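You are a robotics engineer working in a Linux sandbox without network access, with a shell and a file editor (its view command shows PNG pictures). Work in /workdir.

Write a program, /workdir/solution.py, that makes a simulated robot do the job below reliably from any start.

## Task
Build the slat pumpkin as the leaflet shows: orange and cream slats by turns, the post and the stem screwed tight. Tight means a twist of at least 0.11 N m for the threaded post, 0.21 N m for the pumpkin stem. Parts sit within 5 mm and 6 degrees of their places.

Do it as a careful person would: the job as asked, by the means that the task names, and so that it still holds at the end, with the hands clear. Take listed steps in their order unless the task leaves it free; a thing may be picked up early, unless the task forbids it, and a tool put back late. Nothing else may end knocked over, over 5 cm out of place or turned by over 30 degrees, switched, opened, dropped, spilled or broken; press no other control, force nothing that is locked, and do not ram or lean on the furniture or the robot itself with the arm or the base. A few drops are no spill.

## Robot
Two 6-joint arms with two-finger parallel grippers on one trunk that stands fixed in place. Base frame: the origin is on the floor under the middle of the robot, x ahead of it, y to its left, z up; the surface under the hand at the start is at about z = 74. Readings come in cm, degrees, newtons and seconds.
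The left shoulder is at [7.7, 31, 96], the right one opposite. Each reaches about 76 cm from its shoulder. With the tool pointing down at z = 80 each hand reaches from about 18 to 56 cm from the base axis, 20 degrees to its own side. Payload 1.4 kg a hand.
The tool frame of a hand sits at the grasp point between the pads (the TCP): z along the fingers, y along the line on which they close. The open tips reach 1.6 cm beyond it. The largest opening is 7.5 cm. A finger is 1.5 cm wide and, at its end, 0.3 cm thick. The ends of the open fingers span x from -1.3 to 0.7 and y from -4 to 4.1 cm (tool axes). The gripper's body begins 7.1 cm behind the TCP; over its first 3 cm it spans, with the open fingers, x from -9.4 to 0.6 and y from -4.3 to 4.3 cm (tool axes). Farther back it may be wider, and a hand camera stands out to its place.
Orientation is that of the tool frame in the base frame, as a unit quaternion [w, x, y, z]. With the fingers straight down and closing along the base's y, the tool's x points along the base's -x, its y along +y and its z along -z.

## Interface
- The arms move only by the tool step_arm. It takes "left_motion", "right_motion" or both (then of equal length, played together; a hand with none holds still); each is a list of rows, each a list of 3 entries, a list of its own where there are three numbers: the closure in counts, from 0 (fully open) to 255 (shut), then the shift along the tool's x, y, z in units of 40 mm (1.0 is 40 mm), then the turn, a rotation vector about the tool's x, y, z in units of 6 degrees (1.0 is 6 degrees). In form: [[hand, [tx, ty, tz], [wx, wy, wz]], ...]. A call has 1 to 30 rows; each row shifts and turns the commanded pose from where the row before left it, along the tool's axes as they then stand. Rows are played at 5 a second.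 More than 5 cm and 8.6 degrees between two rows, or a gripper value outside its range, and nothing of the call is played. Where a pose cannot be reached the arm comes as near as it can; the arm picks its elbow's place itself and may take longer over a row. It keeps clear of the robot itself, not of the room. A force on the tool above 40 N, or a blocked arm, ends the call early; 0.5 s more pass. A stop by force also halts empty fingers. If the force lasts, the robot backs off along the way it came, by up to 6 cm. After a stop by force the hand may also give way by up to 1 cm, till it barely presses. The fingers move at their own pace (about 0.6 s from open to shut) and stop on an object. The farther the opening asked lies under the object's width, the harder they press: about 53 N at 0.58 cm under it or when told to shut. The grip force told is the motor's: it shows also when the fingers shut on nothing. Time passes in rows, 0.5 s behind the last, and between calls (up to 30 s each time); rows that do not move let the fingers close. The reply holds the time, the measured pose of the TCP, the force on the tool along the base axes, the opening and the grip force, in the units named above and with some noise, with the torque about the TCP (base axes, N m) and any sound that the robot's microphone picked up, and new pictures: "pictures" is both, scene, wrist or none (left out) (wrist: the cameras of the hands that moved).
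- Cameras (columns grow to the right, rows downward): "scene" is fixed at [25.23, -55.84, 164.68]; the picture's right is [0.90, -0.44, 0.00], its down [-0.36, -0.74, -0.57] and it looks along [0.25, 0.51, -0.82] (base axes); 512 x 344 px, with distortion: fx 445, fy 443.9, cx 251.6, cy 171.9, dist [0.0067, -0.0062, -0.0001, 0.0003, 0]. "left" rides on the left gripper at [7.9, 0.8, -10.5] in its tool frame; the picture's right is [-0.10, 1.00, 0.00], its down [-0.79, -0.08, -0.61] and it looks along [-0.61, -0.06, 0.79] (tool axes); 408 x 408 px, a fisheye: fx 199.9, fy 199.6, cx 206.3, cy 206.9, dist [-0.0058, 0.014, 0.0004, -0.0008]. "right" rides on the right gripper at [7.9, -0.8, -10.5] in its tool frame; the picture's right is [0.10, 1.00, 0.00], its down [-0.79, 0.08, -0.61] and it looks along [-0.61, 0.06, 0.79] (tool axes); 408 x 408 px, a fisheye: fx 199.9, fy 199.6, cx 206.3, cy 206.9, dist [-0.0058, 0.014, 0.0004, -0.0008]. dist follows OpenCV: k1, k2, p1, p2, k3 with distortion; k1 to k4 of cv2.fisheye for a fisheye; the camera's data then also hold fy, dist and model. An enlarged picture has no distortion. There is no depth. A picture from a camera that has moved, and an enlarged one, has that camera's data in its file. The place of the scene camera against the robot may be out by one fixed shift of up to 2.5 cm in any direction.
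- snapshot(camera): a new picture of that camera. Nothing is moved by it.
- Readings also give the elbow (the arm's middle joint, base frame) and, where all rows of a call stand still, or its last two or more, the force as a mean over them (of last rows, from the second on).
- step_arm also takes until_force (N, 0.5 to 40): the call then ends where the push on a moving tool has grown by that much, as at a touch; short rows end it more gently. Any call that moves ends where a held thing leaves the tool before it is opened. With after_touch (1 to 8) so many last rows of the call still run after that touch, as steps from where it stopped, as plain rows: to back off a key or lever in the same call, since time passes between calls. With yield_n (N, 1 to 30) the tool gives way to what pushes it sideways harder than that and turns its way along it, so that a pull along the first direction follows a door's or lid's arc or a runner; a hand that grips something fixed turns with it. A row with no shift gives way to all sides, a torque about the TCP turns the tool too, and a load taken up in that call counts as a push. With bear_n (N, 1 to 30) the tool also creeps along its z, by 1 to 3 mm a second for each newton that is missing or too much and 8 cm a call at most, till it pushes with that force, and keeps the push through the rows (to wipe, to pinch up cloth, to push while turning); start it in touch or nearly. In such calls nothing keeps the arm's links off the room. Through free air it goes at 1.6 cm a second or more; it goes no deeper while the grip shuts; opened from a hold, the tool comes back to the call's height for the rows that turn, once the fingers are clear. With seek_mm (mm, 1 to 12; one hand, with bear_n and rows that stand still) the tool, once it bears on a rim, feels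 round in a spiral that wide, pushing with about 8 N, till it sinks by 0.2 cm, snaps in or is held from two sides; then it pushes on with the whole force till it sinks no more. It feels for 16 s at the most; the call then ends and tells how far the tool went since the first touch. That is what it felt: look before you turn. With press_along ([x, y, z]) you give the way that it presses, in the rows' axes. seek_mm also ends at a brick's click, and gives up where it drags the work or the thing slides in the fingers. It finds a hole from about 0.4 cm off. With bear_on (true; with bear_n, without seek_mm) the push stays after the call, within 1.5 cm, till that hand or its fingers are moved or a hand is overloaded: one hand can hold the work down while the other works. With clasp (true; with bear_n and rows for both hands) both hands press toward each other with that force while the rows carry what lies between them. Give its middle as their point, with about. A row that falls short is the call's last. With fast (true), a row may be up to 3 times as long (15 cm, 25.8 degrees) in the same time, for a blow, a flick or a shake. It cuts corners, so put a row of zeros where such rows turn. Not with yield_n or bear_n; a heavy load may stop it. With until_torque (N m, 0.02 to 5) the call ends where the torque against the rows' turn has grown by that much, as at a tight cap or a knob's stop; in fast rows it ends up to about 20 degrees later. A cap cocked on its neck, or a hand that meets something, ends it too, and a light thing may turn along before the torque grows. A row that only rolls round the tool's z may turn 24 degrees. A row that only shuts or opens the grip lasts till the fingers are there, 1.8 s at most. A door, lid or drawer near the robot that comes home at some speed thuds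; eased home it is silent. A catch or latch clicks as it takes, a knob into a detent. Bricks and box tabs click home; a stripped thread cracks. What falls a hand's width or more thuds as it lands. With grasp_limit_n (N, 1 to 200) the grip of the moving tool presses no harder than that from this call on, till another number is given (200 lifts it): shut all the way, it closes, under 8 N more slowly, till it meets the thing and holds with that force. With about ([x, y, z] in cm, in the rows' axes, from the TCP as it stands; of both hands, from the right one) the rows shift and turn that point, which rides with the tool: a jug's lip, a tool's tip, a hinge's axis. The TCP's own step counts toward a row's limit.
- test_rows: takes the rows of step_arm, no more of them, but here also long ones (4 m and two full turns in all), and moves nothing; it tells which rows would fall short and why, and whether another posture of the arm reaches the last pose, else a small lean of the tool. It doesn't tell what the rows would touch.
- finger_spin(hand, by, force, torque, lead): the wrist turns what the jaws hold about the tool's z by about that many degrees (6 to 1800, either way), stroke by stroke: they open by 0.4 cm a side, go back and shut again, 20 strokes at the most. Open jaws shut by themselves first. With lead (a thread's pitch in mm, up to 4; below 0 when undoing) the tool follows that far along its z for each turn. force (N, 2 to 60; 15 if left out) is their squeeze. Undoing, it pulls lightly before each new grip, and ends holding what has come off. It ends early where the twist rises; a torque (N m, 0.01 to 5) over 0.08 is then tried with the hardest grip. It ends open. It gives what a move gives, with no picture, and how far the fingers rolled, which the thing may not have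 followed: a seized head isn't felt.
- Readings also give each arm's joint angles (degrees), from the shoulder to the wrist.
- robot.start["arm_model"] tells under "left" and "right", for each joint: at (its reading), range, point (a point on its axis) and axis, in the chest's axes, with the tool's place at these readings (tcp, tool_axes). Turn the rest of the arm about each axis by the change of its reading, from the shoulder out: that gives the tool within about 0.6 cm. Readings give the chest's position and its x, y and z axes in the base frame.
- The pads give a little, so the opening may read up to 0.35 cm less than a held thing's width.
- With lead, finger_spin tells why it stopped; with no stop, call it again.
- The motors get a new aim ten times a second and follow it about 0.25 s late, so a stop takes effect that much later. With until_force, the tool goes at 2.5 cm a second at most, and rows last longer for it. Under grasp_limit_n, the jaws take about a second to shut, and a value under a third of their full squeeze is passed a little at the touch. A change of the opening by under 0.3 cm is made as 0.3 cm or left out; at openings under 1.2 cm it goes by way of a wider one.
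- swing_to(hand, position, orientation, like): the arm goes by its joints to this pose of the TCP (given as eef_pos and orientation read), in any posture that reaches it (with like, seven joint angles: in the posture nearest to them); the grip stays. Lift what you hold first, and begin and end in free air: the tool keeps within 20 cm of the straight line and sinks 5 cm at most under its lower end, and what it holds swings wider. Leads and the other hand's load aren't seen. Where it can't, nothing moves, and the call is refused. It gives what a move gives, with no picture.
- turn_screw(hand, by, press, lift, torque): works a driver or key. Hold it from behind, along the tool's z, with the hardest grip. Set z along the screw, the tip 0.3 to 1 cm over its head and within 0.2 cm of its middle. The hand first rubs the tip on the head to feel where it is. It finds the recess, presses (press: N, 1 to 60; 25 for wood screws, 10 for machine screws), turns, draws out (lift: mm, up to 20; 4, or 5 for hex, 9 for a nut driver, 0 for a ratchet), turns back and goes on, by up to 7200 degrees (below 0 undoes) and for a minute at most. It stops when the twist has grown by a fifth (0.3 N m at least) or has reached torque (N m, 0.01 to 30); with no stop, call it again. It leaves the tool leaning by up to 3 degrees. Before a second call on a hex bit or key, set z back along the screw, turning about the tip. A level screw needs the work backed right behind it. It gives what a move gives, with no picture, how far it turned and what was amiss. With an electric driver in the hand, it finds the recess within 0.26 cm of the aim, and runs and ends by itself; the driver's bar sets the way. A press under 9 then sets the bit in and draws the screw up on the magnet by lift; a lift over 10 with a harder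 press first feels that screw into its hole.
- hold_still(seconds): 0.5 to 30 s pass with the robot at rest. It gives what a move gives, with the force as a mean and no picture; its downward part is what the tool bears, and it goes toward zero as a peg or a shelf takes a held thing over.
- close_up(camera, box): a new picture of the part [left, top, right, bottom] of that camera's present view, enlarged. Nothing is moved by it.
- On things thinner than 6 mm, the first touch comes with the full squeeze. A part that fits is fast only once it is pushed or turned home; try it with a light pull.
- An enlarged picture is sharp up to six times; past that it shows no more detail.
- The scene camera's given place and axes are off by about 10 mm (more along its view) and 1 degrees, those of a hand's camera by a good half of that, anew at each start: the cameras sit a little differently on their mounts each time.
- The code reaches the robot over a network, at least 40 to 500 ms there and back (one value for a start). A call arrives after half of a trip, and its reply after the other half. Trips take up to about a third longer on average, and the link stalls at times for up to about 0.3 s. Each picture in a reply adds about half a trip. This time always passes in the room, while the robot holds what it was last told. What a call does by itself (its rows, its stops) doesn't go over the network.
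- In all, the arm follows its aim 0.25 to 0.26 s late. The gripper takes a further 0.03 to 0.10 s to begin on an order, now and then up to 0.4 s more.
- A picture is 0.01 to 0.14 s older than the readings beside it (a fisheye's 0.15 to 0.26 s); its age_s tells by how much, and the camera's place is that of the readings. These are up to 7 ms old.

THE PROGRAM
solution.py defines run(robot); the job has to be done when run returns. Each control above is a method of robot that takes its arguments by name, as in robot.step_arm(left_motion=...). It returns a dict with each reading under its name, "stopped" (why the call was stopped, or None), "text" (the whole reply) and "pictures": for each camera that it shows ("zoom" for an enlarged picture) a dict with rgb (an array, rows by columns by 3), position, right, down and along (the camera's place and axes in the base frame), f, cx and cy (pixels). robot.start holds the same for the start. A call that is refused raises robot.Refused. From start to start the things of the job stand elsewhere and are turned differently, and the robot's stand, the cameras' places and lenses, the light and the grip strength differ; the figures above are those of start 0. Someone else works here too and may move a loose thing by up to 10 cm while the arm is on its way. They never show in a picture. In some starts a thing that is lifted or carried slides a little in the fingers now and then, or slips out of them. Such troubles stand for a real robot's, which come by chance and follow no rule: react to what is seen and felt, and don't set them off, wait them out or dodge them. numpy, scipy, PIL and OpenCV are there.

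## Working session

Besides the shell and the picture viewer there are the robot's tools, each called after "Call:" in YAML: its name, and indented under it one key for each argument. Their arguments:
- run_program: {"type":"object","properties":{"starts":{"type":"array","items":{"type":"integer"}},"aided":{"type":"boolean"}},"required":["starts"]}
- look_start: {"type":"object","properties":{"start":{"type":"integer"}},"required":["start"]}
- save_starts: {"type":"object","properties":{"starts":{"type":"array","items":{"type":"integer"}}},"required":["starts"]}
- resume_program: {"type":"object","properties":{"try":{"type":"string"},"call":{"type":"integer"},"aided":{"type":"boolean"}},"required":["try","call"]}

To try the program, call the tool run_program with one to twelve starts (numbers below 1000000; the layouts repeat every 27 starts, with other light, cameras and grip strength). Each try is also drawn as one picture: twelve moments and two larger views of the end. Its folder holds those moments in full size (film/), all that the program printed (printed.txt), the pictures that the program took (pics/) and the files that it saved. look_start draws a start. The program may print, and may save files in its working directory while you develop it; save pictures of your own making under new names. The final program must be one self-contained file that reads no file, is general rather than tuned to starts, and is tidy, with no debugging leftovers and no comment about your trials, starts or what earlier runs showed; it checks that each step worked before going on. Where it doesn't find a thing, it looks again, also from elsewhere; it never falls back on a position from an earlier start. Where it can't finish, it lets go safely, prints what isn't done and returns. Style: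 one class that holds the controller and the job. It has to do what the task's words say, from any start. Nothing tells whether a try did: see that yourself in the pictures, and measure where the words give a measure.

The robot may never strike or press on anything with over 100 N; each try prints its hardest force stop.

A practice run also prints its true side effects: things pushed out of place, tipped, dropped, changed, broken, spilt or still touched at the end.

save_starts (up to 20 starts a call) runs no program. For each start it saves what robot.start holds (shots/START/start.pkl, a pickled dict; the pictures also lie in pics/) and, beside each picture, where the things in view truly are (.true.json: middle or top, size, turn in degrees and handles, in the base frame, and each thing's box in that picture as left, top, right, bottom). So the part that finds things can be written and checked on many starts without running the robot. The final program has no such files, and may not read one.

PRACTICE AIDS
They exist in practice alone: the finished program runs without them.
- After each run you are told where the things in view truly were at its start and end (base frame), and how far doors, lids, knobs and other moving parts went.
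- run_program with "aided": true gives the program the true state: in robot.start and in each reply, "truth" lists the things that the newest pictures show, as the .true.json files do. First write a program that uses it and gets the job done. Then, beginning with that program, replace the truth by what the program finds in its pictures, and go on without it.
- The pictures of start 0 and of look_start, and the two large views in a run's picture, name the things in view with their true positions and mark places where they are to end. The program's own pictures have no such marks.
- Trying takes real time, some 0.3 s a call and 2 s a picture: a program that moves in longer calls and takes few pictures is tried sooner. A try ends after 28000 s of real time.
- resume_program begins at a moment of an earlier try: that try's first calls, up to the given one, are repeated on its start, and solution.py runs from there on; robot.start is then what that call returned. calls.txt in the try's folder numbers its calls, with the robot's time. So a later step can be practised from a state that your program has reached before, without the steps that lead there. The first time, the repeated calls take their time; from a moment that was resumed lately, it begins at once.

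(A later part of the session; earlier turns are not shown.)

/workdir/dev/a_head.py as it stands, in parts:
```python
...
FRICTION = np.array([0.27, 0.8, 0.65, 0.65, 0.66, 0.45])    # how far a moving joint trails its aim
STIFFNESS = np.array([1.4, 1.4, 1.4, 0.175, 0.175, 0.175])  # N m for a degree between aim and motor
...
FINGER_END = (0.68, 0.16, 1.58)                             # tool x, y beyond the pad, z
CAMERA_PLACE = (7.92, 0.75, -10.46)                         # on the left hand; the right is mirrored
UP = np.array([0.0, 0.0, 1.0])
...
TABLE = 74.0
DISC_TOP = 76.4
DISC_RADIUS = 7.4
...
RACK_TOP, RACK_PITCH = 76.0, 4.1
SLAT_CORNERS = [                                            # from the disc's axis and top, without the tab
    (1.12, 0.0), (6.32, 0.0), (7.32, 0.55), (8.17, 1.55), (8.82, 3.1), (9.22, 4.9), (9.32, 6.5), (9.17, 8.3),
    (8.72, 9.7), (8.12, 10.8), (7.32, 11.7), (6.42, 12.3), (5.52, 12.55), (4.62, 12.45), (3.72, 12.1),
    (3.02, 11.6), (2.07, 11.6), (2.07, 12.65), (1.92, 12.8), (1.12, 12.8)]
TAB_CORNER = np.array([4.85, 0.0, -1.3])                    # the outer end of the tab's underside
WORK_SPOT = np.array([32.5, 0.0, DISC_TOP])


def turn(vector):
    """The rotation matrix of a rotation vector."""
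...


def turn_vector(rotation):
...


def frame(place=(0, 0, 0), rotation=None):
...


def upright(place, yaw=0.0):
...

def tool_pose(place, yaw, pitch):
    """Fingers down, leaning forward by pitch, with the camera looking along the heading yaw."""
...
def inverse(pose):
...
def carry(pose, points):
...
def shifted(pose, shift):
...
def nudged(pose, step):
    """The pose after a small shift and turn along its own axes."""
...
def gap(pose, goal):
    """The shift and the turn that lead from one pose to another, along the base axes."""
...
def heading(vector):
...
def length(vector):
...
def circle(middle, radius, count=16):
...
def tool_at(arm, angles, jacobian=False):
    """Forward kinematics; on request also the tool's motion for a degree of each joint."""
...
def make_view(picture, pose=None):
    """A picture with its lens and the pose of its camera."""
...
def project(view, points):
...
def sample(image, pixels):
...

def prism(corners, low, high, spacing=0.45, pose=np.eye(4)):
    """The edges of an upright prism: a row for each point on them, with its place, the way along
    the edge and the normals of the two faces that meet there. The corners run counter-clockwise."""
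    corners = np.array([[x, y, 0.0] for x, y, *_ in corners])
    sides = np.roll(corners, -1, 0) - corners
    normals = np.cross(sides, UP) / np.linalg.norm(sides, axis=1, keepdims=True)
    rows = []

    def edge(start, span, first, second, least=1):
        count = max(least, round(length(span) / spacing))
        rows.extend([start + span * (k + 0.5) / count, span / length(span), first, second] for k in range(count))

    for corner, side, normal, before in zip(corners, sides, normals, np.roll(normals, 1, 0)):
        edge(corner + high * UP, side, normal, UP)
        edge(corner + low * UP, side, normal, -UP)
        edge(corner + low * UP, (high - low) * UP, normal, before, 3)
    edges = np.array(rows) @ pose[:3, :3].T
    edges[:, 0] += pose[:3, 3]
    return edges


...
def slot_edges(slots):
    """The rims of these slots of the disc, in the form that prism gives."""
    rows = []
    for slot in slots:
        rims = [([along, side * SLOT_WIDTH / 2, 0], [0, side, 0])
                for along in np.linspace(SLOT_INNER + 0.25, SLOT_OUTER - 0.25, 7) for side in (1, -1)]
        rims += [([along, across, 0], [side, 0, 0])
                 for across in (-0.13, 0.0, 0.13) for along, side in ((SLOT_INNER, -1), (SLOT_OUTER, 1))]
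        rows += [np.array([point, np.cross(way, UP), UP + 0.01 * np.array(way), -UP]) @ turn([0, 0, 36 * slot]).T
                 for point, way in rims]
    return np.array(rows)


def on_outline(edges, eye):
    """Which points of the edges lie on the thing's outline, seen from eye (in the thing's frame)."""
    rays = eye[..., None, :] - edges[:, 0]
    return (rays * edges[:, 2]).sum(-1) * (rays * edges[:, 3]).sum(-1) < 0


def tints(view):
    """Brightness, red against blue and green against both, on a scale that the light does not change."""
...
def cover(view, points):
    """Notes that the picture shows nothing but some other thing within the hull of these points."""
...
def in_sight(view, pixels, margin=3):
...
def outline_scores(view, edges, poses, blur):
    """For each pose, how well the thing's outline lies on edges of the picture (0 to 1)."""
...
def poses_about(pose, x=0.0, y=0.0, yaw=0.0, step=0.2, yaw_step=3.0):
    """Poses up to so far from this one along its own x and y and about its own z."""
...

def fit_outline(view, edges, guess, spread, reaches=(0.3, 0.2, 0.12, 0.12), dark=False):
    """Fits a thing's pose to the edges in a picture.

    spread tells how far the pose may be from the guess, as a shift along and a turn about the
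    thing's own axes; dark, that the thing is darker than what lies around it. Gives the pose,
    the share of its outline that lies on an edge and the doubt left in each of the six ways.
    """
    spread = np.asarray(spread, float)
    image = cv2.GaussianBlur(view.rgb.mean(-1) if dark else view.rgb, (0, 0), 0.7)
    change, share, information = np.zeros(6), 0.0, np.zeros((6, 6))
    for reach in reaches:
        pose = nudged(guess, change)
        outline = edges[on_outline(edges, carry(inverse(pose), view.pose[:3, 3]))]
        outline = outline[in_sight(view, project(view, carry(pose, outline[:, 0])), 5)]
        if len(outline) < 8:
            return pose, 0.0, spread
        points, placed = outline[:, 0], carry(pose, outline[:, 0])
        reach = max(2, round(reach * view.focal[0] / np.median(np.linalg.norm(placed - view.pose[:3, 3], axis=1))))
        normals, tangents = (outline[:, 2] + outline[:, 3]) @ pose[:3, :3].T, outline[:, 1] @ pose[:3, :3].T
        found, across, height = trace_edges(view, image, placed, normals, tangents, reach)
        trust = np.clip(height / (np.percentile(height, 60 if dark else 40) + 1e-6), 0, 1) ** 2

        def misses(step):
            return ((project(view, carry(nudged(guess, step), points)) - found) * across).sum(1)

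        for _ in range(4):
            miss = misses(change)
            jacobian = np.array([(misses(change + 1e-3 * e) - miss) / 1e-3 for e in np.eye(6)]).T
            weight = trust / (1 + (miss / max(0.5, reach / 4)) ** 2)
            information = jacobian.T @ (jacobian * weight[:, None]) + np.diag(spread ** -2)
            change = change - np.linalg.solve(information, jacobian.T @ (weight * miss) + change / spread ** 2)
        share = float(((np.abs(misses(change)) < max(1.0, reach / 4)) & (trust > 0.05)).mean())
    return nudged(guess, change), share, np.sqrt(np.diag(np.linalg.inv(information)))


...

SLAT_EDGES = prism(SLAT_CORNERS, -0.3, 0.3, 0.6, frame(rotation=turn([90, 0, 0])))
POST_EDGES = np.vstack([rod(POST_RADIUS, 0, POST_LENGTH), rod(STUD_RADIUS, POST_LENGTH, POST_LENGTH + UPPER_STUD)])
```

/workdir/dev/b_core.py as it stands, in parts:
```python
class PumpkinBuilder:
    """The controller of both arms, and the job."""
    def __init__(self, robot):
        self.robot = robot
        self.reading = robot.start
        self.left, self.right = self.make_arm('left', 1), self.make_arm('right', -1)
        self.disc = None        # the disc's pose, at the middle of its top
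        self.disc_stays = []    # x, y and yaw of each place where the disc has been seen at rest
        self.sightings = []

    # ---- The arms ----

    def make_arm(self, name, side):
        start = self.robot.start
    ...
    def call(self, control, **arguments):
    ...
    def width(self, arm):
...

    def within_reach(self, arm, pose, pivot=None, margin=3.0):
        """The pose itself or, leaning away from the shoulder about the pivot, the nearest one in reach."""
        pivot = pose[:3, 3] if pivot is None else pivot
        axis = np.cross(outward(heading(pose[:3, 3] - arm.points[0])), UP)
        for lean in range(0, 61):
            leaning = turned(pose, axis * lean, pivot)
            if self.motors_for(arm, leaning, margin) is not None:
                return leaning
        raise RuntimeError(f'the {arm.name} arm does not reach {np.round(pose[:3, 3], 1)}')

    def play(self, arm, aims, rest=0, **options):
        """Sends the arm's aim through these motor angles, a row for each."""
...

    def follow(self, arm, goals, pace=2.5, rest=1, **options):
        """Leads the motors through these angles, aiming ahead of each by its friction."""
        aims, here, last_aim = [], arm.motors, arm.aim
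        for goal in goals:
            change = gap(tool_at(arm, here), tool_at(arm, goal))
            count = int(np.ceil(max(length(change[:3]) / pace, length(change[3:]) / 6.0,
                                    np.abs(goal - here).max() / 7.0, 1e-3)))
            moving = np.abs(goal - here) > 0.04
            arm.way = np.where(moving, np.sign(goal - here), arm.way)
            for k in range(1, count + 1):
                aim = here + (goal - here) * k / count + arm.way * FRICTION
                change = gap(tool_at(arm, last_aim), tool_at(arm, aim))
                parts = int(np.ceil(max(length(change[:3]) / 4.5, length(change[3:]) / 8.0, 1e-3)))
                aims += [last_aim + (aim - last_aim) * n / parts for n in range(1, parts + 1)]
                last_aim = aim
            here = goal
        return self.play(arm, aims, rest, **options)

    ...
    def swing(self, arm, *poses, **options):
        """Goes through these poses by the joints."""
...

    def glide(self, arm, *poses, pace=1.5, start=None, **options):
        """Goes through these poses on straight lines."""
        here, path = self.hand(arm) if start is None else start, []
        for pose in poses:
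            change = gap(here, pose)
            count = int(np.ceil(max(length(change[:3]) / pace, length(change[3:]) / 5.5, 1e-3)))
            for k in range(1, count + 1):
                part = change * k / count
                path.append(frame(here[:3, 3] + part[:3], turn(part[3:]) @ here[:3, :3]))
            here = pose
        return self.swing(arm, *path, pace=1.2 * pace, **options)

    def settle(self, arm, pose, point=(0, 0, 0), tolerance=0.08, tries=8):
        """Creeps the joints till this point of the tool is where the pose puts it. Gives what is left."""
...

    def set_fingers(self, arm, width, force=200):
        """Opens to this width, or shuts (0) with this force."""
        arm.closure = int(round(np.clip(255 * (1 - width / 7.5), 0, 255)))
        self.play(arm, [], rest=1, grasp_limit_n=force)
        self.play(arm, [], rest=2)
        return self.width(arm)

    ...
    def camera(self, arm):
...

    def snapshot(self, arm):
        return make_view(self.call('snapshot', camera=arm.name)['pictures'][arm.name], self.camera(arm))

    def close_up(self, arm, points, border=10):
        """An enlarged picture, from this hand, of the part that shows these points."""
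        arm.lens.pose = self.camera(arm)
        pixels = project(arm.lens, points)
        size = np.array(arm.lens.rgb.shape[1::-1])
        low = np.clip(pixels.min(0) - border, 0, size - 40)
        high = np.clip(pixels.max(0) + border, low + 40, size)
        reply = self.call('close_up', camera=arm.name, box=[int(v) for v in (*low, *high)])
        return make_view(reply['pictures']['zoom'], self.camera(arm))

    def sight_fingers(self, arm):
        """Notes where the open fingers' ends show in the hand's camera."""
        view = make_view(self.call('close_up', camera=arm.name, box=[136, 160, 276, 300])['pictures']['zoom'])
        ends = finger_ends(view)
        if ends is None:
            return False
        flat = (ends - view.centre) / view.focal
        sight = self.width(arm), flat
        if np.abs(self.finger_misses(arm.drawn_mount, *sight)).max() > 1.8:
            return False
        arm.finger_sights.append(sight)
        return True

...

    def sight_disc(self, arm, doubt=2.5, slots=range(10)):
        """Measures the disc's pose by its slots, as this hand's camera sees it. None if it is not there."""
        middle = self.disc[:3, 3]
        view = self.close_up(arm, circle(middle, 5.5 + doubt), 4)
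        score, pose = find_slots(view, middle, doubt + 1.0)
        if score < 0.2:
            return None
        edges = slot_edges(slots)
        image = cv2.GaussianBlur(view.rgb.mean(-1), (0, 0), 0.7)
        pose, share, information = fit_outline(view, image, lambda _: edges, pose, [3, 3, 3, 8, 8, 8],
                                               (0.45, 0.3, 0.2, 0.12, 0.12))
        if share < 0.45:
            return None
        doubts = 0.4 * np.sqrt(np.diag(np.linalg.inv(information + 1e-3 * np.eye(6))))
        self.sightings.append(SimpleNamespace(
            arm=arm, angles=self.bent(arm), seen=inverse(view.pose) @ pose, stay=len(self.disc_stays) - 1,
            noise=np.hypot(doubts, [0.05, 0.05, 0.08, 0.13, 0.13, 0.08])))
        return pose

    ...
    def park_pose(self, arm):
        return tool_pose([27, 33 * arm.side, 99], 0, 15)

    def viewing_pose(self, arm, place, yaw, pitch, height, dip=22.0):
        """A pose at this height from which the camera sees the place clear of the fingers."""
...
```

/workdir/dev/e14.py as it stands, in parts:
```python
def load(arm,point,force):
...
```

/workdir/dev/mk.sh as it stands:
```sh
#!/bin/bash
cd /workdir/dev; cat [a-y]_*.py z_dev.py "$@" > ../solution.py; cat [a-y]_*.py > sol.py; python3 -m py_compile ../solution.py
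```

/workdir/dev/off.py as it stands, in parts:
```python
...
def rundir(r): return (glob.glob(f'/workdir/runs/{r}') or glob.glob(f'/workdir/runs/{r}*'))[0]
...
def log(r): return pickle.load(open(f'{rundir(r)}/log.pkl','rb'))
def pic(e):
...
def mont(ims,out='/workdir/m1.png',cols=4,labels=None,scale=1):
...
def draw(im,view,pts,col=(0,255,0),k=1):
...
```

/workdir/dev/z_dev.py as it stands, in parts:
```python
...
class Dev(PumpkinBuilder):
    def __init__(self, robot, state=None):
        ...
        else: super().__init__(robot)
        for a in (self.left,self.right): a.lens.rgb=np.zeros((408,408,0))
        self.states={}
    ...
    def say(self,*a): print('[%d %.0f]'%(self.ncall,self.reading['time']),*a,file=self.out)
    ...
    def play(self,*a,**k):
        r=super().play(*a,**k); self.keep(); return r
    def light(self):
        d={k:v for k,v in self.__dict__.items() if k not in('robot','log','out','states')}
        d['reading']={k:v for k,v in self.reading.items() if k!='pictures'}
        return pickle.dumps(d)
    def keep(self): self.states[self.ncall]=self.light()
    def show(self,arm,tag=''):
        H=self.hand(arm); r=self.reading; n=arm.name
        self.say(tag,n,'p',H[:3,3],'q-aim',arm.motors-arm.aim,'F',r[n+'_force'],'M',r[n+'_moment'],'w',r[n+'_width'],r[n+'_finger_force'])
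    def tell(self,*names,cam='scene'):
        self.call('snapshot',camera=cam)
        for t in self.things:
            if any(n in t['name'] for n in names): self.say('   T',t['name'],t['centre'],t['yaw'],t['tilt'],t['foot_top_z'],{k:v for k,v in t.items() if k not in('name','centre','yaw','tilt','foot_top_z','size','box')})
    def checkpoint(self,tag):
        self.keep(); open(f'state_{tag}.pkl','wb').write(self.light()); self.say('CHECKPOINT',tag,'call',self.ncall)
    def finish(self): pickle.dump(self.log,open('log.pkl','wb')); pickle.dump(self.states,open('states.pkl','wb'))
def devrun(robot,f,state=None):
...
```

View /workdir/m1.png

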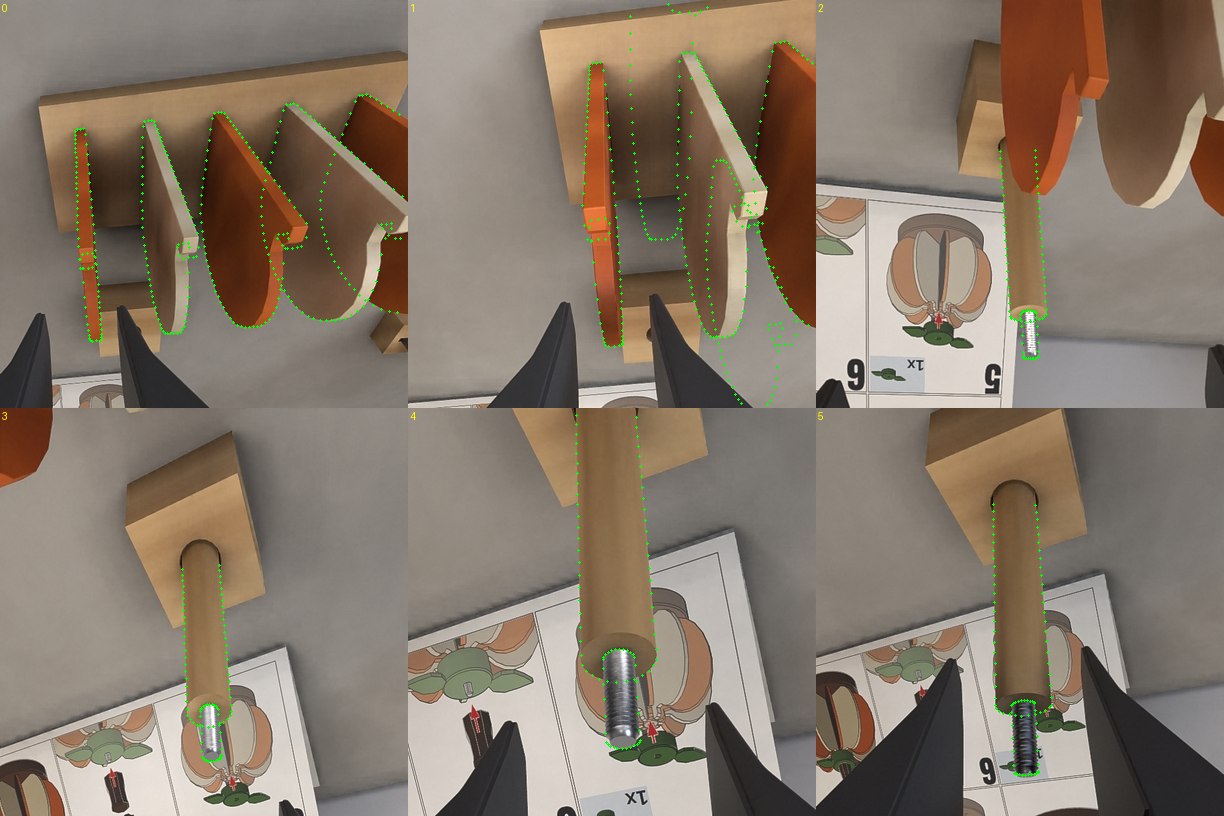

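```bash
cd /workdir/dev; python3 - <<'EOF'
s=open('a_head.py').read()
s=s.replace('''def fit_outline(view, edges, guess, spread, reaches=(0.3, 0.2, 0.12, 0.12), dark=False):''','''def fit_outline(view, edges, guess, spread, reaches=(0.3, 0.2, 0.12, 0.12), pivot=(0, 0, 0), dark=False):''')
s=s.replace('''    spread tells how far the pose may be from the guess, as a shift along and a turn about the
    thing's own axes; dark, that the thing is darker than what lies around it. Gives the pose,
    the share of its outline that lies on an edge and the doubt left in each of the six ways.
    """
    spread = np.asarray(spread, float)
''','''    spread tells how far the pose may be from the guess, as a shift along and a turn about the
    thing's own axes at the pivot; dark, that the thing is darker than what lies around it. Gives
    the pose, the share of its outline that lies on an edge and the doubt left in each of the six ways.
    """
    spread, back = np.asarray(spread, float), frame(-np.asarray(pivot, float))
    guess, edges = guess @ frame(pivot), moved_edges(back, edges)
''')
s=s.replace("            return pose, 0.0, spread\n","            return pose @ back, 0.0, spread\n")
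s=s.replace("    return nudged(guess, change), share, np.sqrt","    return nudged(guess, change) @ back, share, np.sqrt")
s=s.replace("def prism(corners, low, high, spacing=0.45, pose=np.eye(4)):","def prism(corners, low, high, spacing=0.45):")
s=s.replace('''    edges = np.array(rows) @ pose[:3, :3].T
    edges[:, 0] += pose[:3, 3]
    return edges
''','''    return np.array(rows)


def moved_edges(pose, edges):
    edges = edges @ pose[:3, :3].T
    edges[:, 0] += pose[:3, 3]
    return edges
''')
s=s.replace("SLAT_EDGES = prism(SLAT_CORNERS, -0.3, 0.3, 0.6, frame(rotation=turn([90, 0, 0])))","SLAT_EDGES = moved_edges(frame(rotation=turn([90, 0, 0])), prism(SLAT_CORNERS, -0.3, 0.3, 0.6))\nDISC_EDGES = prism(circle([0, 0, 0], DISC_RADIUS, 48), TABLE - DISC_TOP, -0.2, 1.0)")
s=s.replace('''WORK_SPOT = np.array([32.5, 0.0, DISC_TOP])
''','''
# The way of working.
WORK_SPOT = np.array([32.5, 0.0, DISC_TOP])
SLAT_GRIP, SLAT_PITCH = np.array([5.8, 0.0, 10.2]), 20.0    # where the fingers take a slat, and their lean
CLEAR = 93.0                                                # a height above all that stands on the table
''')
open('a_head.py','w').write(s)

s=open('b_core.py').read()
s=s.replace('''        self.sightings = []
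''','''        self.sightings = []
        self.post_set = False
        self.racked = []        # the slats that wait in the racks
        self.filled = {}        # the colour of the slat in each filled slot
''')
s=s.replace('''        for lean in range(0, 61):''','''        for lean in range(0, 61, 2):''')
s=s.replace('''    def follow(self, arm, goals, pace=2.5, rest=1, **options):
        """Leads the motors through these angles, aiming ahead of each by its friction."""''','''    def follow(self, arm, goals, pace=2.5, rest=1, lead=0.0, **options):
        """Takes the motors through these angles, aiming ahead of each by its friction and by lead."""''')
s=s.replace("aim = here + (goal - here) * k / count + arm.way * FRICTION","aim = here + (goal - here) * k / count + arm.way * FRICTION + lead")
s=s.replace('''    def glide(self, arm, *poses, pace=1.5, start=None, **options):
        """Goes through these poses on straight lines."""''','''    def glide(self, arm, *poses, pace=1.5, start=None, **options):
        """Goes through these poses on straight lines, leaning where the arm's reach asks for it."""''')
s=s.replace("                path.append(frame(here[:3, 3] + part[:3], turn(part[3:]) @ here[:3, :3]))","                path.append(self.within_reach(arm, frame(here[:3, 3] + part[:3], turn(part[3:]) @ here[:3, :3])))")
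s=s.replace("def within_reach(self, arm, pose, pivot=None, margin=3.0):","def within_reach(self, arm, pose, pivot=None, margin=2.0):")
s=s.replace('''    def set_fingers(''','''    def push_lead(self, arm, point, force):
        """How far the aim has to lead the motors for this point of the tool to push with this force."""
        pose, jacobian = tool_at(arm, arm.motors, True)
        motion = np.degrees(jacobian[:3]).T + np.cross(jacobian[3:].T, pose[:3, :3] @ point)
        return motion @ force / 100 / STIFFNESS

    def ease(self, arm, aim, rows=3, **options):
        """Brings the aim evenly to these motor angles."""
        return self.play(arm, [arm.aim + (aim - arm.aim) * (k + 1) / rows for k in range(rows)], rest=1, **options)

    def set_fingers(''')
i=s.index("    def snapshot(self, arm):"); j=s.index("    def sight_fingers")
s=s[:i]+'''    def close_up(self, arm, points, border=10):
        """An enlarged picture, from this hand, of the part that shows these points."""
        arm.lens.pose = self.camera(arm)
        pixels = project(arm.lens, points)
        size = np.array(arm.lens.rgb.shape[1::-1])
        low = np.clip(pixels.min(0) - border, 0, size - 40)
        high = np.clip(pixels.max(0) + border, low + 40, size)
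        reply = self.call('close_up', camera=arm.name, box=[int(v) for v in (*low, *high)])
        view = make_view(reply['pictures']['zoom'], self.camera(arm))
        hand, half = self.hand(arm), self.width(arm) / 2
        for side in (1, -1):
            cover(view, carry(hand, [[x, side * (half + y), z] for x, y, z in FINGER_HULL]))
        cover(view, carry(hand, [[x, y, -6.5] for x in (-9, 1) for y in (-5, 5)]))
        return view

'''+s[j:]
i=s.index("        edges = slot_edges(slots)"); j=s.index("        self.sightings.append")
s=s[:i]+'''        pose, share, doubts = fit_outline(view, slot_edges(range(10)), pose, [3, 3, 3, 8, 8, 8],
                                          (0.45, 0.3, 0.2, 0.12, 0.12), dark=True)
        if share < 0.45:
            return None
'''+s[j:]
s=s.replace("noise=np.hypot(doubts,","noise=np.hypot(0.4 * doubts,").replace("def sight_disc(self, arm, doubt=2.5, slots=range(10)):","def sight_disc(self, arm, doubt=2.5):")
s=s.replace("tool_pose([27, 33 * arm.side, 99], 0, 15)","tool_pose([26, 38 * arm.side, 99], 0, 15)")
open('b_core.py','w').write(s)
s=open('a_head.py').read()
s=s.replace('''CAMERA_PLACE =''','''FINGER_HULL = [(x, y, z) for z, back, thick in ((1.7, -1.3, 0.4), (-7.0, -5.0, 2.2))
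               for x in (back, 0.75) for y in (0.0, thick)]
CAMERA_PLACE =''')
open('a_head.py','w').write(s)
EOF
cat > e_slats.py <<'EOF'

    # ---- The slats ----

    def survey_rack(self, arm):
        """Finds the five slats in the rack on this hand's side, and their colours."""
        for y, height in ((24, 101), (17, 99), (31, 103)):
            middle = np.array([48.0, y * arm.side, RACK_TOP])
            self.swing(arm, self.within_reach(arm, self.viewing_pose(arm, middle + [2, 0, 5], 0, 25, height)), rest=2)
            view = self.close_up(arm, [middle + [x, y, z] for x in (-6, 10) for y in (-17, 17) for z in (0, 13)], 0)
            poses = poses_about(upright(middle), 9, 20.5, step=RACK_PITCH / 16)
            scores = outline_scores(view, SLAT_EDGES, poses, 0.13).reshape(-1, 161)
            rows = sum(scores[:, 16 * k:16 * k + 97] for k in range(5)) / 5
            row, column = np.unravel_index(rows.argmax(), rows.shape)
            found = poses.reshape(-1, 161, 4, 4)[row, column:column + 65:16]
            slats = [SimpleNamespace(arm=arm, pose=pose, colour=slat_colour(view, pose)) for pose in found]
            if rows.max() > 0.35 and scores[row, column:column + 65:16].min() > 0.2:
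                self.racked += slats
                return
        raise RuntimeError(f'the {arm.name} rack of slats was not found')

    def slot_pose(self, slot, disc=None):
        """The pose of a slat that sits in this slot."""
        return (self.disc if disc is None else disc) @ upright([0, 0, 0], 36 * slot)

    def slat_grip(self, slat_pose):
        return slat_pose @ tool_pose(SLAT_GRIP, 0, SLAT_PITCH)

    def pick_slat(self, slat):
        """Lifts a slat out of its rack. Gives its pose in the tool's frame, or None if the fingers are empty."""
        arm = slat.arm
        arm.closure = closure_for(2.8)
        self.swing(arm, self.within_reach(arm, shifted(self.slat_grip(slat.pose), [-2, 0, 8])), rest=2, pace=3.5)
        view = self.close_up(arm, carry(slat.pose, SLAT_EDGES[:, 0]), 20)
        poses = poses_about(slat.pose, 1.6, 1.6)
        guess = poses[outline_scores(view, SLAT_EDGES, poses, 0.1).argmax()]
        pose, share, _ = fit_outline(view, SLAT_EDGES, guess, [0.5, 0.5, 0.15, 0.5, 0.3, 2], pivot=(5, 0, 0))
        if share < 0.4:
            return None
        slat.pose = pose
        grip = self.slat_grip(pose)
        self.glide(arm, shifted(grip, [0, 0, 4.5]), grip, pace=1.2)
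        self.settle(arm, grip, tolerance=0.25, tries=2)
        self.set_fingers(arm, 0)
        held = inverse(self.hand(arm)) @ pose
        planned = inverse(grip) @ pose
        held = frame(held[:3, 3] * [1, 0, 1], turn(gap(planned, held)[3:] * [0, 1, 0]) @ planned[:3, :3])
        lifted = shifted(self.hand(arm), [0, 0, 3])
        self.glide(arm, lifted, pace=0.7, rest=0)
        self.glide(arm, shifted(lifted, [-9, 0, CLEAR + 11.5 - lifted[2, 3]]), pace=2.5, rest=0)
        return held if self.width(arm) > 0.25 else None

    def check_held_slat(self, view, arm, held):
        """Measures how the slat sits in the fingers."""
        hand = self.hand(arm)
        poses = [hand @ held @ frame(SLAT_GRIP + [0, 0, z], turn([0, lean, 0])) @ frame(-SLAT_GRIP)
                 for z in np.arange(-1.5, 0.8, 0.25) for lean in np.arange(-9, 9.1, 0.75)]
        change = np.array([length(gap(hand @ held, pose)[:3]) for pose in poses])
        guess = poses[(outline_scores(view, SLAT_EDGES, poses, 0.06) - 0.02 * change).argmax()]
        pose, share, _ = fit_outline(view, SLAT_EDGES, guess, [0.15, 0.15, 0.3, 0.7, 1.5, 0.5], (0.2, 0.12, 0.08),
                                     pivot=SLAT_GRIP)
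        return inverse(hand) @ pose if share > 0.4 else held

    def sight_slots(self, view, doubt):
        """Measures the disc's pose by its empty slots and its rim. None if it is not near its last place."""
        for slot in self.filled:
            cover(view, carry(self.slot_pose(slot), SLAT_EDGES[:, 0]))
        cover(view, carry(self.disc, POST_EDGES[:, 0]))
        slots = slot_edges([slot for slot in range(10) if slot not in self.filled])
        poses = poses_about(self.disc, doubt, doubt, 9)
        guess = poses[outline_scores(view, np.vstack([slots, DISC_EDGES]), poses, 0.12).argmax()]
        guess = fit_outline(view, np.vstack([slots, DISC_EDGES]), guess, [1, 1, 0.2, 0.4, 0.4, 5], (0.25, 0.15))[0]
        pose, share, _ = fit_outline(view, slots, guess, [0.3, 0.3, 0.1, 0.3, 0.3, 1], (0.15, 0.1), dark=True)
        if share < 0.5:
            return None
        self.disc = upright([*pose[:2, 3], DISC_TOP], heading(pose[:3, 0]))
        return pose

    @staticmethod
    def slat_over(seat, held, out, aside, up, lean=0.0, tilt=0.0):
        """The tool's pose that has the tab's outer end so far from where it enters the slot."""
        corner = frame([TAB_CORNER[0] + out, aside, up], turn([tilt, lean, 0]))
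        return seat @ corner @ frame(-TAB_CORNER) @ inverse(held)

    def insert_slat(self, arm, seat, held, side, sink):
        """Sets the tab's lowest corner down beside the slot, slides it in and presses the slat home."""
        tip = carry(held, TAB_CORNER)

        def at(out, aside, up, lean=12.0, tilt=5.0):
            return self.slat_over(seat, held, out, side * aside, up, lean, -side * tilt)

        def tip_now():
            return (carry(inverse(seat) @ self.hand(arm), tip) - [TAB_CORNER[0], 0, 0]) * [1, side, 1]

        def lead(out, aside, down):
            return self.push_lead(arm, tip, seat[:3, :3] @ [out, side * aside, -down])

        self.glide(arm, at(-0.12, -0.3, 1.0), at(-0.12, -0.3, 0.6), pace=1.0)
        self.settle(arm, at(-0.12, -0.3, 0.6), tip, tolerance=0.12, tries=3)
        self.glide(arm, at(-0.12, -0.3, -sink), pace=0.25)
        resting = arm.aim.copy()
        self.ease(arm, resting + lead(0, 0, 1.5), 2)
        landed = tip_now()
        for force in np.arange(1.2, 4.1, 0.55):
            self.ease(arm, resting + lead(0.3 * force, force, 1.5 - max(0, force - 2.5)), 2)
            slid = tip_now()[1] - 0.16 * force
            if slid > 1.2:
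                return False
            if slid > max(-0.08, landed[1] + 0.1) or tip_now()[2] < landed[2] - 0.2:
                break
        out, aside = tip_now()[0], slid
        self.ease(arm, resting + lead(1.8, 0.8, 2.0), 3)
        self.glide(arm, at(out, aside, landed[2] - 0.2, 11, 0), start=at(out, aside, landed[2]), lead=lead(1.3, 0.4, 2))
        self.glide(arm, at(0, aside, landed[2] - 0.5, 3, 0), at(0, aside, landed[2] - 1.3, 0, 0), pace=0.25,
                   start=at(out, aside, landed[2] - 0.2, 11, 0), lead=lead(0.7, 0, 2.5))
        self.ease(arm, arm.aim + lead(-0.7, 0, 1.5), 2)
        return tip_now()[2] < landed[2] - 0.95

    def set_slat(self, arm, held, slot):
        """Carries the held slat to its slot and seats it there. Gives whether it sits."""
        def beside(up):
            return self.slat_over(self.slot_pose(slot), held, 3.2, 0, up, 12)

        above = shifted(beside(1.5), [0, 0, CLEAR - DISC_TOP - 1.5])
        self.swing(arm, self.within_reach(arm, above), rest=2, pace=3.5)
        view = self.close_up(arm, circle(self.disc[:3, 3], DISC_RADIUS + 2), 4)
        cover(view, carry(self.hand(arm) @ held, SLAT_EDGES[:, 0]))
        if self.sight_slots(view, 2.0) is None:
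            raise RuntimeError('disc lost')
        for attempt in range(5):
            self.glide(arm, beside(1.5), pace=2.0, rest=2)
            inner_edge = carry(self.hand(arm) @ held, [[1.12, 0, 0], [2.1, 0, 12.8]])
            held = self.check_held_slat(self.close_up(arm, inner_edge, 22), arm, held)
            view = self.close_up(arm, circle(self.disc[:3, 3], DISC_RADIUS + 0.5), 2)
            cover(view, carry(self.hand(arm) @ held, SLAT_EDGES[:, 0]))
            disc = self.sight_slots(view, 1.4)
            if disc is None:
                raise RuntimeError('disc lost')
            seat = self.slot_pose(slot, disc)
            if self.insert_slat(arm, seat, held, arm.side * (-1) ** attempt, 0.15 + 0.05 * attempt):
                self.ease(arm, arm.motors, 2)
                self.set_fingers(arm, 1.9)
                self.glide(arm, shifted(self.hand(arm), [0, 0, 4.5]), pace=1.2, rest=0)
                self.glide(arm, shifted(self.hand(arm), [0, 0, 6]), pace=2.5, rest=0)
                self.filled[slot] = True
                return True
            self.ease(arm, arm.motors, 2)
            hand = self.hand(arm)
            self.glide(arm, shifted(hand, [0, 0, DISC_TOP + 1.3 - carry(hand @ held, TAB_CORNER)[2]]), pace=0.6)
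        return False
EOF
cat >> a_head.py <<'EOF'


def slat_colour(view, pose):
    """Orange or cream, by the narrow faces along the slat's top."""
    pixels = project(view, carry(pose, [[x, 0, z] for x, z in SLAT_CORNERS[10:]]))
    return 'orange' if np.median(sample(tints(view), pixels)[:, 1]) > 0.85 else 'cream'


def closure_for(width):
    return int(round(np.clip(255 * (1 - width / 7.5), 0, 255)))
EOF
sed -i 's/arm.closure = int(round(np.clip(255 \* (1 - width \/ 7.5), 0, 255)))/arm.closure = closure_for(width)/' b_core.py
python3 - <<'EOF'
s=open('/workdir/dev/z_dev.py').read()
s=s.replace("        for a in (self.left,self.right): a.lens.rgb","        for k,v in dict(post_set=False,racked=[],filled={},watch=None).items(): self.__dict__.setdefault(k,v)\n        for a in (self.left,self.right): a.lens.rgb")
s=s.replace('''        r=super().play(*a,**k); self.keep(); return r
''','''        r=super().play(*a,**k); self.keep()
        if self.watch:
            arm=a[0]; seat,held,pt,ref=self.watch; S=inverse(seat)@self.hand(arm)@held; tip=carry(held,pt)
            A=np.array([self.push_lead(arm,tip,seat[:3,k]) for k in range(3)]).T
            F=np.linalg.lstsq(A/FRICTION[:,None],(arm.aim-arm.motors)/FRICTION,rcond=None)[0]
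            self.say('   .',carry(S,pt)-ref,turn_vector(S).round(1),'F',F.round(1))
        return r
    def insert_slat(self,arm,seat,held,side,sink):
        self.watch=(seat,held,TAB_CORNER,[4.85,0,0]); r=super().insert_slat(arm,seat,held,side,sink); self.watch=None
        self.say('INSERT',side,r); return r
    def check_held_slat(self,view,arm,held):
        h=super().check_held_slat(view,arm,held); D=inverse(held)@h; self.say('held',h is not held,'tab',carry(D,TAB_CORNER)-TAB_CORNER,turn_vector(D)); self.log[-1]['fit']=('slat',self.hand(arm)@h); return h
    def sight_slots(self,view,doubt):
        p=super().sight_slots(view,doubt); self.log[-1]['fit']=('slots',p); self.log[-1]['hidden']=np.packbits(view.hidden)
        self.say('disc',None if p is None else (p[:3,3],turn_vector(p))); return p
''')
open('/workdir/dev/z_dev.py','w').write(s)
EOF
cat >> off.py <<'EOF'
def overlay(view,edges,pose,col=(0,255,0),im=None):
    im=np.clip(view.rgb,0,255).astype(np.uint8).copy() if im is None else im
    o=edges[on_outline(edges,carry(inverse(pose),view.pose[:3,3]))]; px=project(view,carry(pose,o[:,0])); px=px[in_sight(view,px)]
    for u in px: cv2.circle(im,(int(round(u[0])),int(round(u[1]))),1,col,-1)
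    return im
def fits(r,ns=None,cols=5,scale=0.7,gain=1.0,out='/workdir/m1.png'):
    ims=[];lab=[]
    for e in log(r):
        if not e['pics'] or e['control']!='close_up' or (ns is not None and e['n'] not in ns): continue
        v=pic(e); im=np.clip(v.rgb*gain,0,255).astype(np.uint8)
        if 'hidden' in e:
            v.hidden=np.unpackbits(e['hidden'])[:v.hidden.size].reshape(v.hidden.shape)
            cv2.drawContours(im,cv2.findContours(v.hidden,cv2.RETR_LIST,cv2.CHAIN_APPROX_NONE)[0],-1,(0,120,255),1)
        if 'fit' in e and e['fit'][1] is not None:
            k,p=e['fit']; E={'slat':SLAT_EDGES,'slots':np.vstack([slot_edges(range(10)),DISC_EDGES])}[k] if isinstance(k,str) else k
            overlay(v,E,p,im=im)
        ims.append(im); lab.append(e['n'])
    mont(ims,out,cols,lab,scale)
def at(r,n):
    b=PumpkinBuilder.__new__(PumpkinBuilder); b.__dict__.update(pickle.loads(pickle.load(open(rundir(r)+'/states.pkl','rb'))[n])); return b
EOF
cat > e15.py <<'EOF'
def job(d):
    d.glide(d.left,shifted(d.hand(d.left),[0,0,8]))
    d.disc=upright([32.6,-0.8,DISC_TOP],-52+36*2)
    for arm in (d.right,d.left):
        d.survey_rack(arm); d.say([(s.pose[:2,3],s.colour) for s in d.racked[-5:]])
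        if arm is d.right: d.swing(arm,d.park_pose(arm))
    last=d.left
    for slot,arm,colour in ((1,d.left,'orange'),(7,d.left,'orange'),(5,d.left,'orange'),(9,d.right,'orange'),(3,d.right,'orange'),(8,d.right,'cream'),(2,d.right,'cream'),(4,d.right,'cream'),(0,d.left,'cream'),(6,d.left,'cream')):
        if arm is not last: d.swing(last,d.park_pose(last),pace=3.5); last=arm
        slat=[s for s in d.racked if s.arm is arm and s.colour==colour][0]; d.racked=[s for s in d.racked if s is not slat]
        held=d.pick_slat(slat); d.say('PICKED',slot,arm.name,slat.pose[:3,3],d.width(arm)); d.held=held; d.checkpoint('x')
        ok=d.set_slat(arm,held,slot); d.say('SET',slot,ok); d.tell('disc')
        if not ok: break
    d.swing(last,d.park_pose(last))
def run(robot): devrun(robot,job,('013_start3',267))
EOF
./mk.sh e15.py
```

```text
(no output)
```

Call:
resume_program:
  try: "013_start3"
  call: 267
  aided: true

```text
start 3: the program ran to its end; ended at 691 s after 124 calls; force stops 0; side effects: pk slat6 is still touched; picture: runs/020_start3/film.png
truly, at the start (base frame, cm): slotted disc middle [49.1, -3.8, 75.8], turned -23.0 degrees; orange pumpkin slat middle [50.5, 28.7, 81.7], turned 0.0 degrees; cream pumpkin slat middle [50.5, 24.6, 81.7], turned 0.0 degrees; orange pumpkin slat middle [50.5, -26.4, 81.7], turned 0.0 degrees; cream pumpkin slat middle [50.5, 16.4, 81.7], turned 0.0 degrees; orange pumpkin slat middle [50.5, 20.5, 81.7], turned 0.0 degrees; cream pumpkin slat middle [50.5, -22.3, 81.7], turned 0.0 degrees; orange pumpkin slat middle [50.5, 12.3, 81.7], turned 0.0 degrees; cream pumpkin slat middle [50.5, -38.7, 81.7], turned 0.0 degrees; orange pumpkin slat middle [50.5, -34.6, 81.7], turned 0.0 degrees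; cream pumpkin slat middle [50.5, -30.5, 81.7], turned 0.0 degrees; leaf cap middle [63.0, -24.6, 75.1], turned -63.0 degrees; threaded post middle [62.5, 15.0, 82.2], turned -90.0 degrees; pumpkin stem middle [65.1, -13.3, 76.4], turned -94.0 degrees; bow tie joiner middle [45.5, 41.9, 75.6], turned -90.0 degrees; bow tie joiner middle [45.5, 48.3, 75.6], turned -90.0 degrees
truly, at the end (base frame, cm): slotted disc middle [32.7, -1.3, 75.8], turned -53.0 degrees; orange pumpkin slat middle [50.5, 28.7, 81.7], turned 0.0 degrees; cream pumpkin slat middle [50.5, 24.6, 81.7], turned 0.0 degrees; orange pumpkin slat middle [50.5, -26.4, 81.7], turned 0.0 degrees; cream pumpkin slat middle [50.5, 16.4, 81.7], turned 0.0 degrees; orange pumpkin slat middle [50.5, 20.5, 81.7], turned 0.0 degrees; cream pumpkin slat middle [50.5, -22.3, 81.7], turned 0.0 degrees; orange pumpkin slat middle [24.9, 37.7, 94.4], turned 0.0 degrees; cream pumpkin slat middle [50.5, -38.7, 81.7], turned 0.0 degrees; orange pumpkin slat middle [50.5, -34.6, 81.7], turned 0.0 degrees; cream pumpkin slat middle [50.5, -30.5, 81.7], turned 0.0 degrees; leaf cap middle [63.0, -24.6, 75.1], turned -63.0 degrees; threaded post middle [32.7, -1.3, 84.1], turned -119.0 degrees; pumpkin stem middle [65.1, -13.3, 76.4], turned -94.0 degrees; bow tie joiner middle [45.5, 41.9, 75.6], turned -90.0 degrees; bow tie joiner middle [45.5, 48.3, 75.6], turned -90.0 degrees
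```

```bash
cd /workdir; cat > dev/o.sh <<'EOF'
#!/bin/bash
cat /workdir/runs/$1*/out.txt | grep -v 'taken\|True$' | sed 's/\] \[/][/g; s/  */ /g; s/\[ /[/g; s/ \]/]/g; s/array//g; s/np.float64//g' | cut -c1-${2:-200}
EOF
chmod +x dev/o.sh; dev/o.sh 020 | head -75; cd dev; python3 -c "
from off import *
L=[e['n'] for e in log('020') if e['pics']]
fits('020',L[:8],cols=4,scale=0.85)"
```

```text
[270 491][(([45.18, -39.12]), 'cream'), (([45.18, -35.02]), 'orange'), (([45.18, -30.92]), 'cream'), (([45.18, -26.82]), 'orange'), (([45.18, -22.72]), 'cream')]
[273 501][(([45.18, 12.73]), 'orange'), (([45.18, 16.83]), 'cream'), (([45.18, 20.93]), 'orange'), (([45.18, 25.02]), 'cream'), (([45.18, 29.12]), 'orange')]
[282 517] PICKED 1 left [45.31 12.57 76.03] 0.5
[282 517] CHECKPOINT x call 282
[284 520] disc (([32.7 , -0.79, 76.26]), ([0.25, -0.01, 19.56]))
[286 524] held True tab [-0.22 0.01 0.7][0.15 1.03 -0.31]
[287 524] disc (([32.62, -1. , 76.21]), ([0.18, -0.05, 19.39]))
[288 527] . [0.27 -0.21 0.91][-5. 11.5 0.2] F [-1.1 -1.5 -5.7]
[289 528] . [0.18 -0.24 0.88][-5.1 11.5 0.] F [-1.8 -1.9 -6.8]
[290 530] . [0.12 -0.3 0.84][-5.2 11.6 0.1] F [-2.3 -2.2 -7.9]
[291 531] . [0.05 -0.36 0.83][-5.3 11.7 0.] F [-2.6 -2.3 -8.6]
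[292 533] . [-0.08 -0.38 0.86][-5.4 11.7 -0.6] F [-1.5 -1.9 -6.5]
[293 534] . [-0. -0.38 0.79][-5.6 11.9 -0.5] F [-1.5 -1.8 -8.]
[294 536] . [-0.05 -0.31 0.77][-5.5 11.9 -0.6] F [-1.1 -0.6 -7.7]
[295 537] . [-0.03 -0.15 0.73][-5.4 11.9 -0.6] F [-0.9 -0. -7.7]
[296 539] . [-0.03 -0.11 0.74][-5.4 11.9 -0.6] F [-0.8 0.5 -7.7]
[297 540] . [-0.04 0.02 0.72][-5.2 11.9 -0.7] F [-0.6 1. -7.3]
[298 542] . [0.04 0.1 0.71][-5.1 12. -0.7] F [-0.6 1.4 -7.3]
[299 543] . [-0.06 0.14 0.7][-5. 12. -0.8] F [-0.3 2. -6.3]
[300 545] . [0.21 -0.19 0.72][-5.5 11.8 -0.5] F [0. -1.1 -8.9]
[301 546] . [0.23 -0.21 0.84][-0.2 10.3 0.] F [1.3 0.7 -2.5]
[302 550] . [0.05 -0.57 0.81][-0.6 -0.1 -0.5] F [1.2 -1. -8.1]
[303 551] . [0.02 -0.58 0.77][-0.4 -0. -0.5] F [0.5 -1.1 -9.8]
[303 551] INSERT 1 False
[307 556] held True tab [-0.26 0.03 0.44][0.15 1.19 -0.09]
[308 556] disc (([32.66, -1.03, 76.25]), ([0.16, -0.03, 19.38]))
[309 560] . [0.7 -0.06 1.26][3.8 10.7 0.2] F [-1.5 -0.3 -5.9]
[310 561] . [0.63 -0.01 1.23][4.2 10.8 0.2] F [-2.1 -0.1 -6.3]
[311 562] . [0.49 -0.08 1.22][4.1 10.9 0.1] F [-3. -0.3 -8.6]
[312 563] . [0.41 -0.07 1.2][4.1 11. 0.1] F [-3.5 -0.3 -9.5]
[313 566] . [0.29 -0.04 1.22][4. 11.3 -0.3] F [-1.9 -0.8 -7.7]
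[314 567] . [0.24 -0. 1.19][3.8 11.4 -0.4] F [-1.8 -0.7 -8.8]
[315 569] . [0.34 -0.1 1.17][3.7 11.4 -0.3] F [-1.5 -1.8 -8.9]
[316 570] . [0.42 -0.17 1.16][3.6 11.4 -0.3] F [-1.5 -2.3 -9.2]
[317 572] . [0.42 -0.26 1.15][3.4 11.3 -0.2] F [-1.3 -2.8 -9.]
[318 573] . [0.35 -0.36 1.19][3.2 11.4 -0.3] F [-1. -3.3 -8.5]
[319 574] . [0.48 -0.51 1.22][2.9 11.4 -0.2] F [-1. -3.8 -8.4]
[320 576] . [0.49 -0.65 1.2][2.7 11.4 -0.1] F [-0.9 -4.3 -7.8]
[321 578] . [0.51 -0.5 1.13][3. 11.4 -0.3] F [-0.3 -1.2 -9.7]
[322 579] . [0.58 -0.25 1.23][-0.9 11. 0.3] F [1.3 -0.5 -3.]
[323 583] . [0.23 -0.35 1.21][-1.1 -0.4 -0.5] F [1.1 -0.8 -7.7]
[324 584] . [0.17 -0.37 1.19][-0.9 -0.4 -0.5] F [0.5 -0.9 -9.6]
[324 584] INSERT -1 False
[328 589] held True tab [-0.13 0.01 0.17][0.02 0.58 -0.08]
[329 589] disc (([32.67, -1.01, 76.25]), ([0.2 , -0. , 19.24]))
[330 593] . [1.46 -0.26 1.42][-5.5 9.5 0.1] F [-2.5 -2.4 -8.5]
[331 594] . [1.35 -0.34 1.38][-5.7 9.5 0.3] F [-3.6 -3.3 -11.2]
[332 595] . [1.25 -0.4 1.36][-5.8 9.2 0.3] F [-3.9 -3.5 -11.6]
[333 596] . [1.15 -0.49 1.37][-6. 9.2 -0.2] F [-3.7 -3.2 -11.7]
[334 599] . [0.89 -0.55 1.34][-6.3 10.1 -0.] F [-2.7 -2.9 -9.7]
[335 600] . [0.81 -0.65 1.33][-6.5 10.3 -0.] F [-2.6 -2.8 -11.]
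[336 602] . [0.75 -0.61 1.29][-6.4 10.5 0.1] F [-2.2 -1.6 -11.1]
[337 604] . [0.7 -0.58 1.29][-6.4 10.7 0.1] F [-2. -1. -11.]
[338 605] . [0.7 -0.45 1.24][-6.1 10.7 -0.] F [-1.9 -0.6 -11.2]
[339 606] . [0.7 -0.31 1.23][-5.9 10.7 0.] F [-1.7 -0.1 -10.9]
[340 608] . [0.68 -0.28 1.24][-5.9 10.8 0.] F [-1.5 0.4 -10.4]
[341 609] . [0.66 -0.23 1.23][-5.8 10.8 -0.1] F [-1.4 0.9 -9.9]
[342 611] . [0.73 -0.6 1.25][-6.4 10.7 0.1] F [-0.7 -1.9 -11.4]
[343 612] . [0.98 -0.71 1.39][-0.1 10.5 -0.] F [0.7 0.9 -2.2]
[344 616] . [0.66 -1.05 1.43][-1. -1.2 -0.] F [0.8 -0.8 -7.9]
[345 618] . [0.53 -1.06 1.4][-0.9 -1.1 -0.1] F [0.2 -0.9 -9.5]
[345 618] INSERT 1 False
[349 623] held True tab [0.08 -0.01 -0.27][-0.07 -0.38 0.05]
[350 623] disc (([32.67, -1.06, 76.22]), ([0.18, -0.03, 18.96]))
[351 626] . [0.22 -0.14 1.18][3.6 11.7 0.3] F [-1.4 -0. -4.6]
[352 627] . [0.16 -0.09 1.16][3.9 11.7 0.2] F [-1.7 0.4 -4.9]
[353 628] . [0.06 -0.1 1.16][4.2 11.7 0.] F [-2. 0.4 -5.6]
[354 630] . [-0.02 -0.21 1.14][4. 11.8 -0.1] F [-2.6 0. -8.5]
[355 632] . [0.03 -0.15 1.12][3.6 11.7 -0.2] F [-1. -0.8 -7.8]
[356 634] . [0.02 -0.13 1.06][3.5 11.7 -0.2] F [-0.9 -0.7 -8.9]
[357 635] . [0.09 -0.23 1.07][3.3 11.7 -0.] F [-0.6 -1.8 -8.9]
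[358 637] . [0.15 -0.31 1.08][3. 11.7 0.] F [-0.5 -2.2 -8.9]
[359 638] . [0.18 -0.34 1.06][3. 11.6 0.] F [-0.3 -2.7 -8.8]
[360 640] . [0.21 -0.48 1.09][2.7 11.6 0.] F [-0.2 -3.2 -8.5]
[361 641] . [0.22 -0.57 1.1][2.5 11.6 0.2] F [-0.1 -3.7 -8.]
```

View /workdir/m1.png

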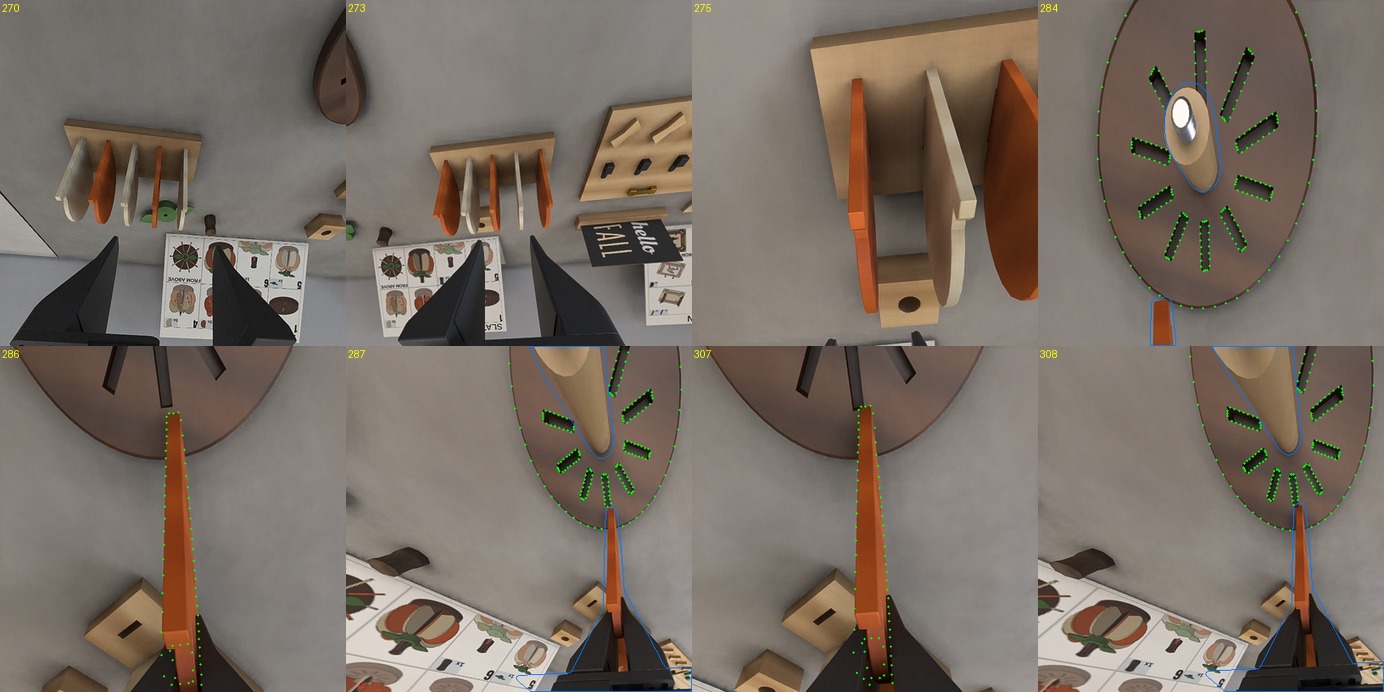

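```bash
cd /workdir/dev; cat > t21.py <<'EOF'
from off import *
L={e['n']:e for e in log('020')}; b=at('020',286); e=L[286]; v=pic(e); H=e['arms']['left']['hand']
b0=at('020',283); held=b0.held
ims=[]
for pose in (H@held,e['fit'][1]):
    k=3; im=cv2.resize(np.clip(v.rgb*1.3,0,255).astype(np.uint8),None,fx=k,fy=k,interpolation=cv2.INTER_CUBIC)
    for x,z in SLAT_CORNERS[:1]+SLAT_CORNERS[10:]:
        draw(im,v,carry(pose,[[x,y,z] for y in (-.3,.3)]),k=k)
        draw(im,v,carry(pose,[[x,y,z] for y in (-.45,.45)]),k=k,col=(0,255,255))
    ims.append(np.vstack([im[150:330,450:780],im[850:1224,450:780]]))
    print(carry(inverse(pose),v.pose[:3,3]))
v=pic(L[275]); im=cv2.resize(np.clip(v.rgb*1.3,0,255).astype(np.uint8),None,fx=3,fy=3,interpolation=cv2.INTER_CUBIC)
p=upright([45.31,12.57,76.03])
for x,z in SLAT_CORNERS[:1]+SLAT_CORNERS[10:]: draw(im,v,carry(p,[[x,y,z] for y in (-.3,.3)]),k=3);draw(im,v,carry(p,[[x,y+4.1,z] for y in (-.3,.3)]),k=3)
ims.append(im[620:1174,500:1100])
mont(ims,cols=3)
EOF
python3 t21.py
```

```text
[-3.96  0.68 16.74]
[-4.05  0.67 15.88]
```

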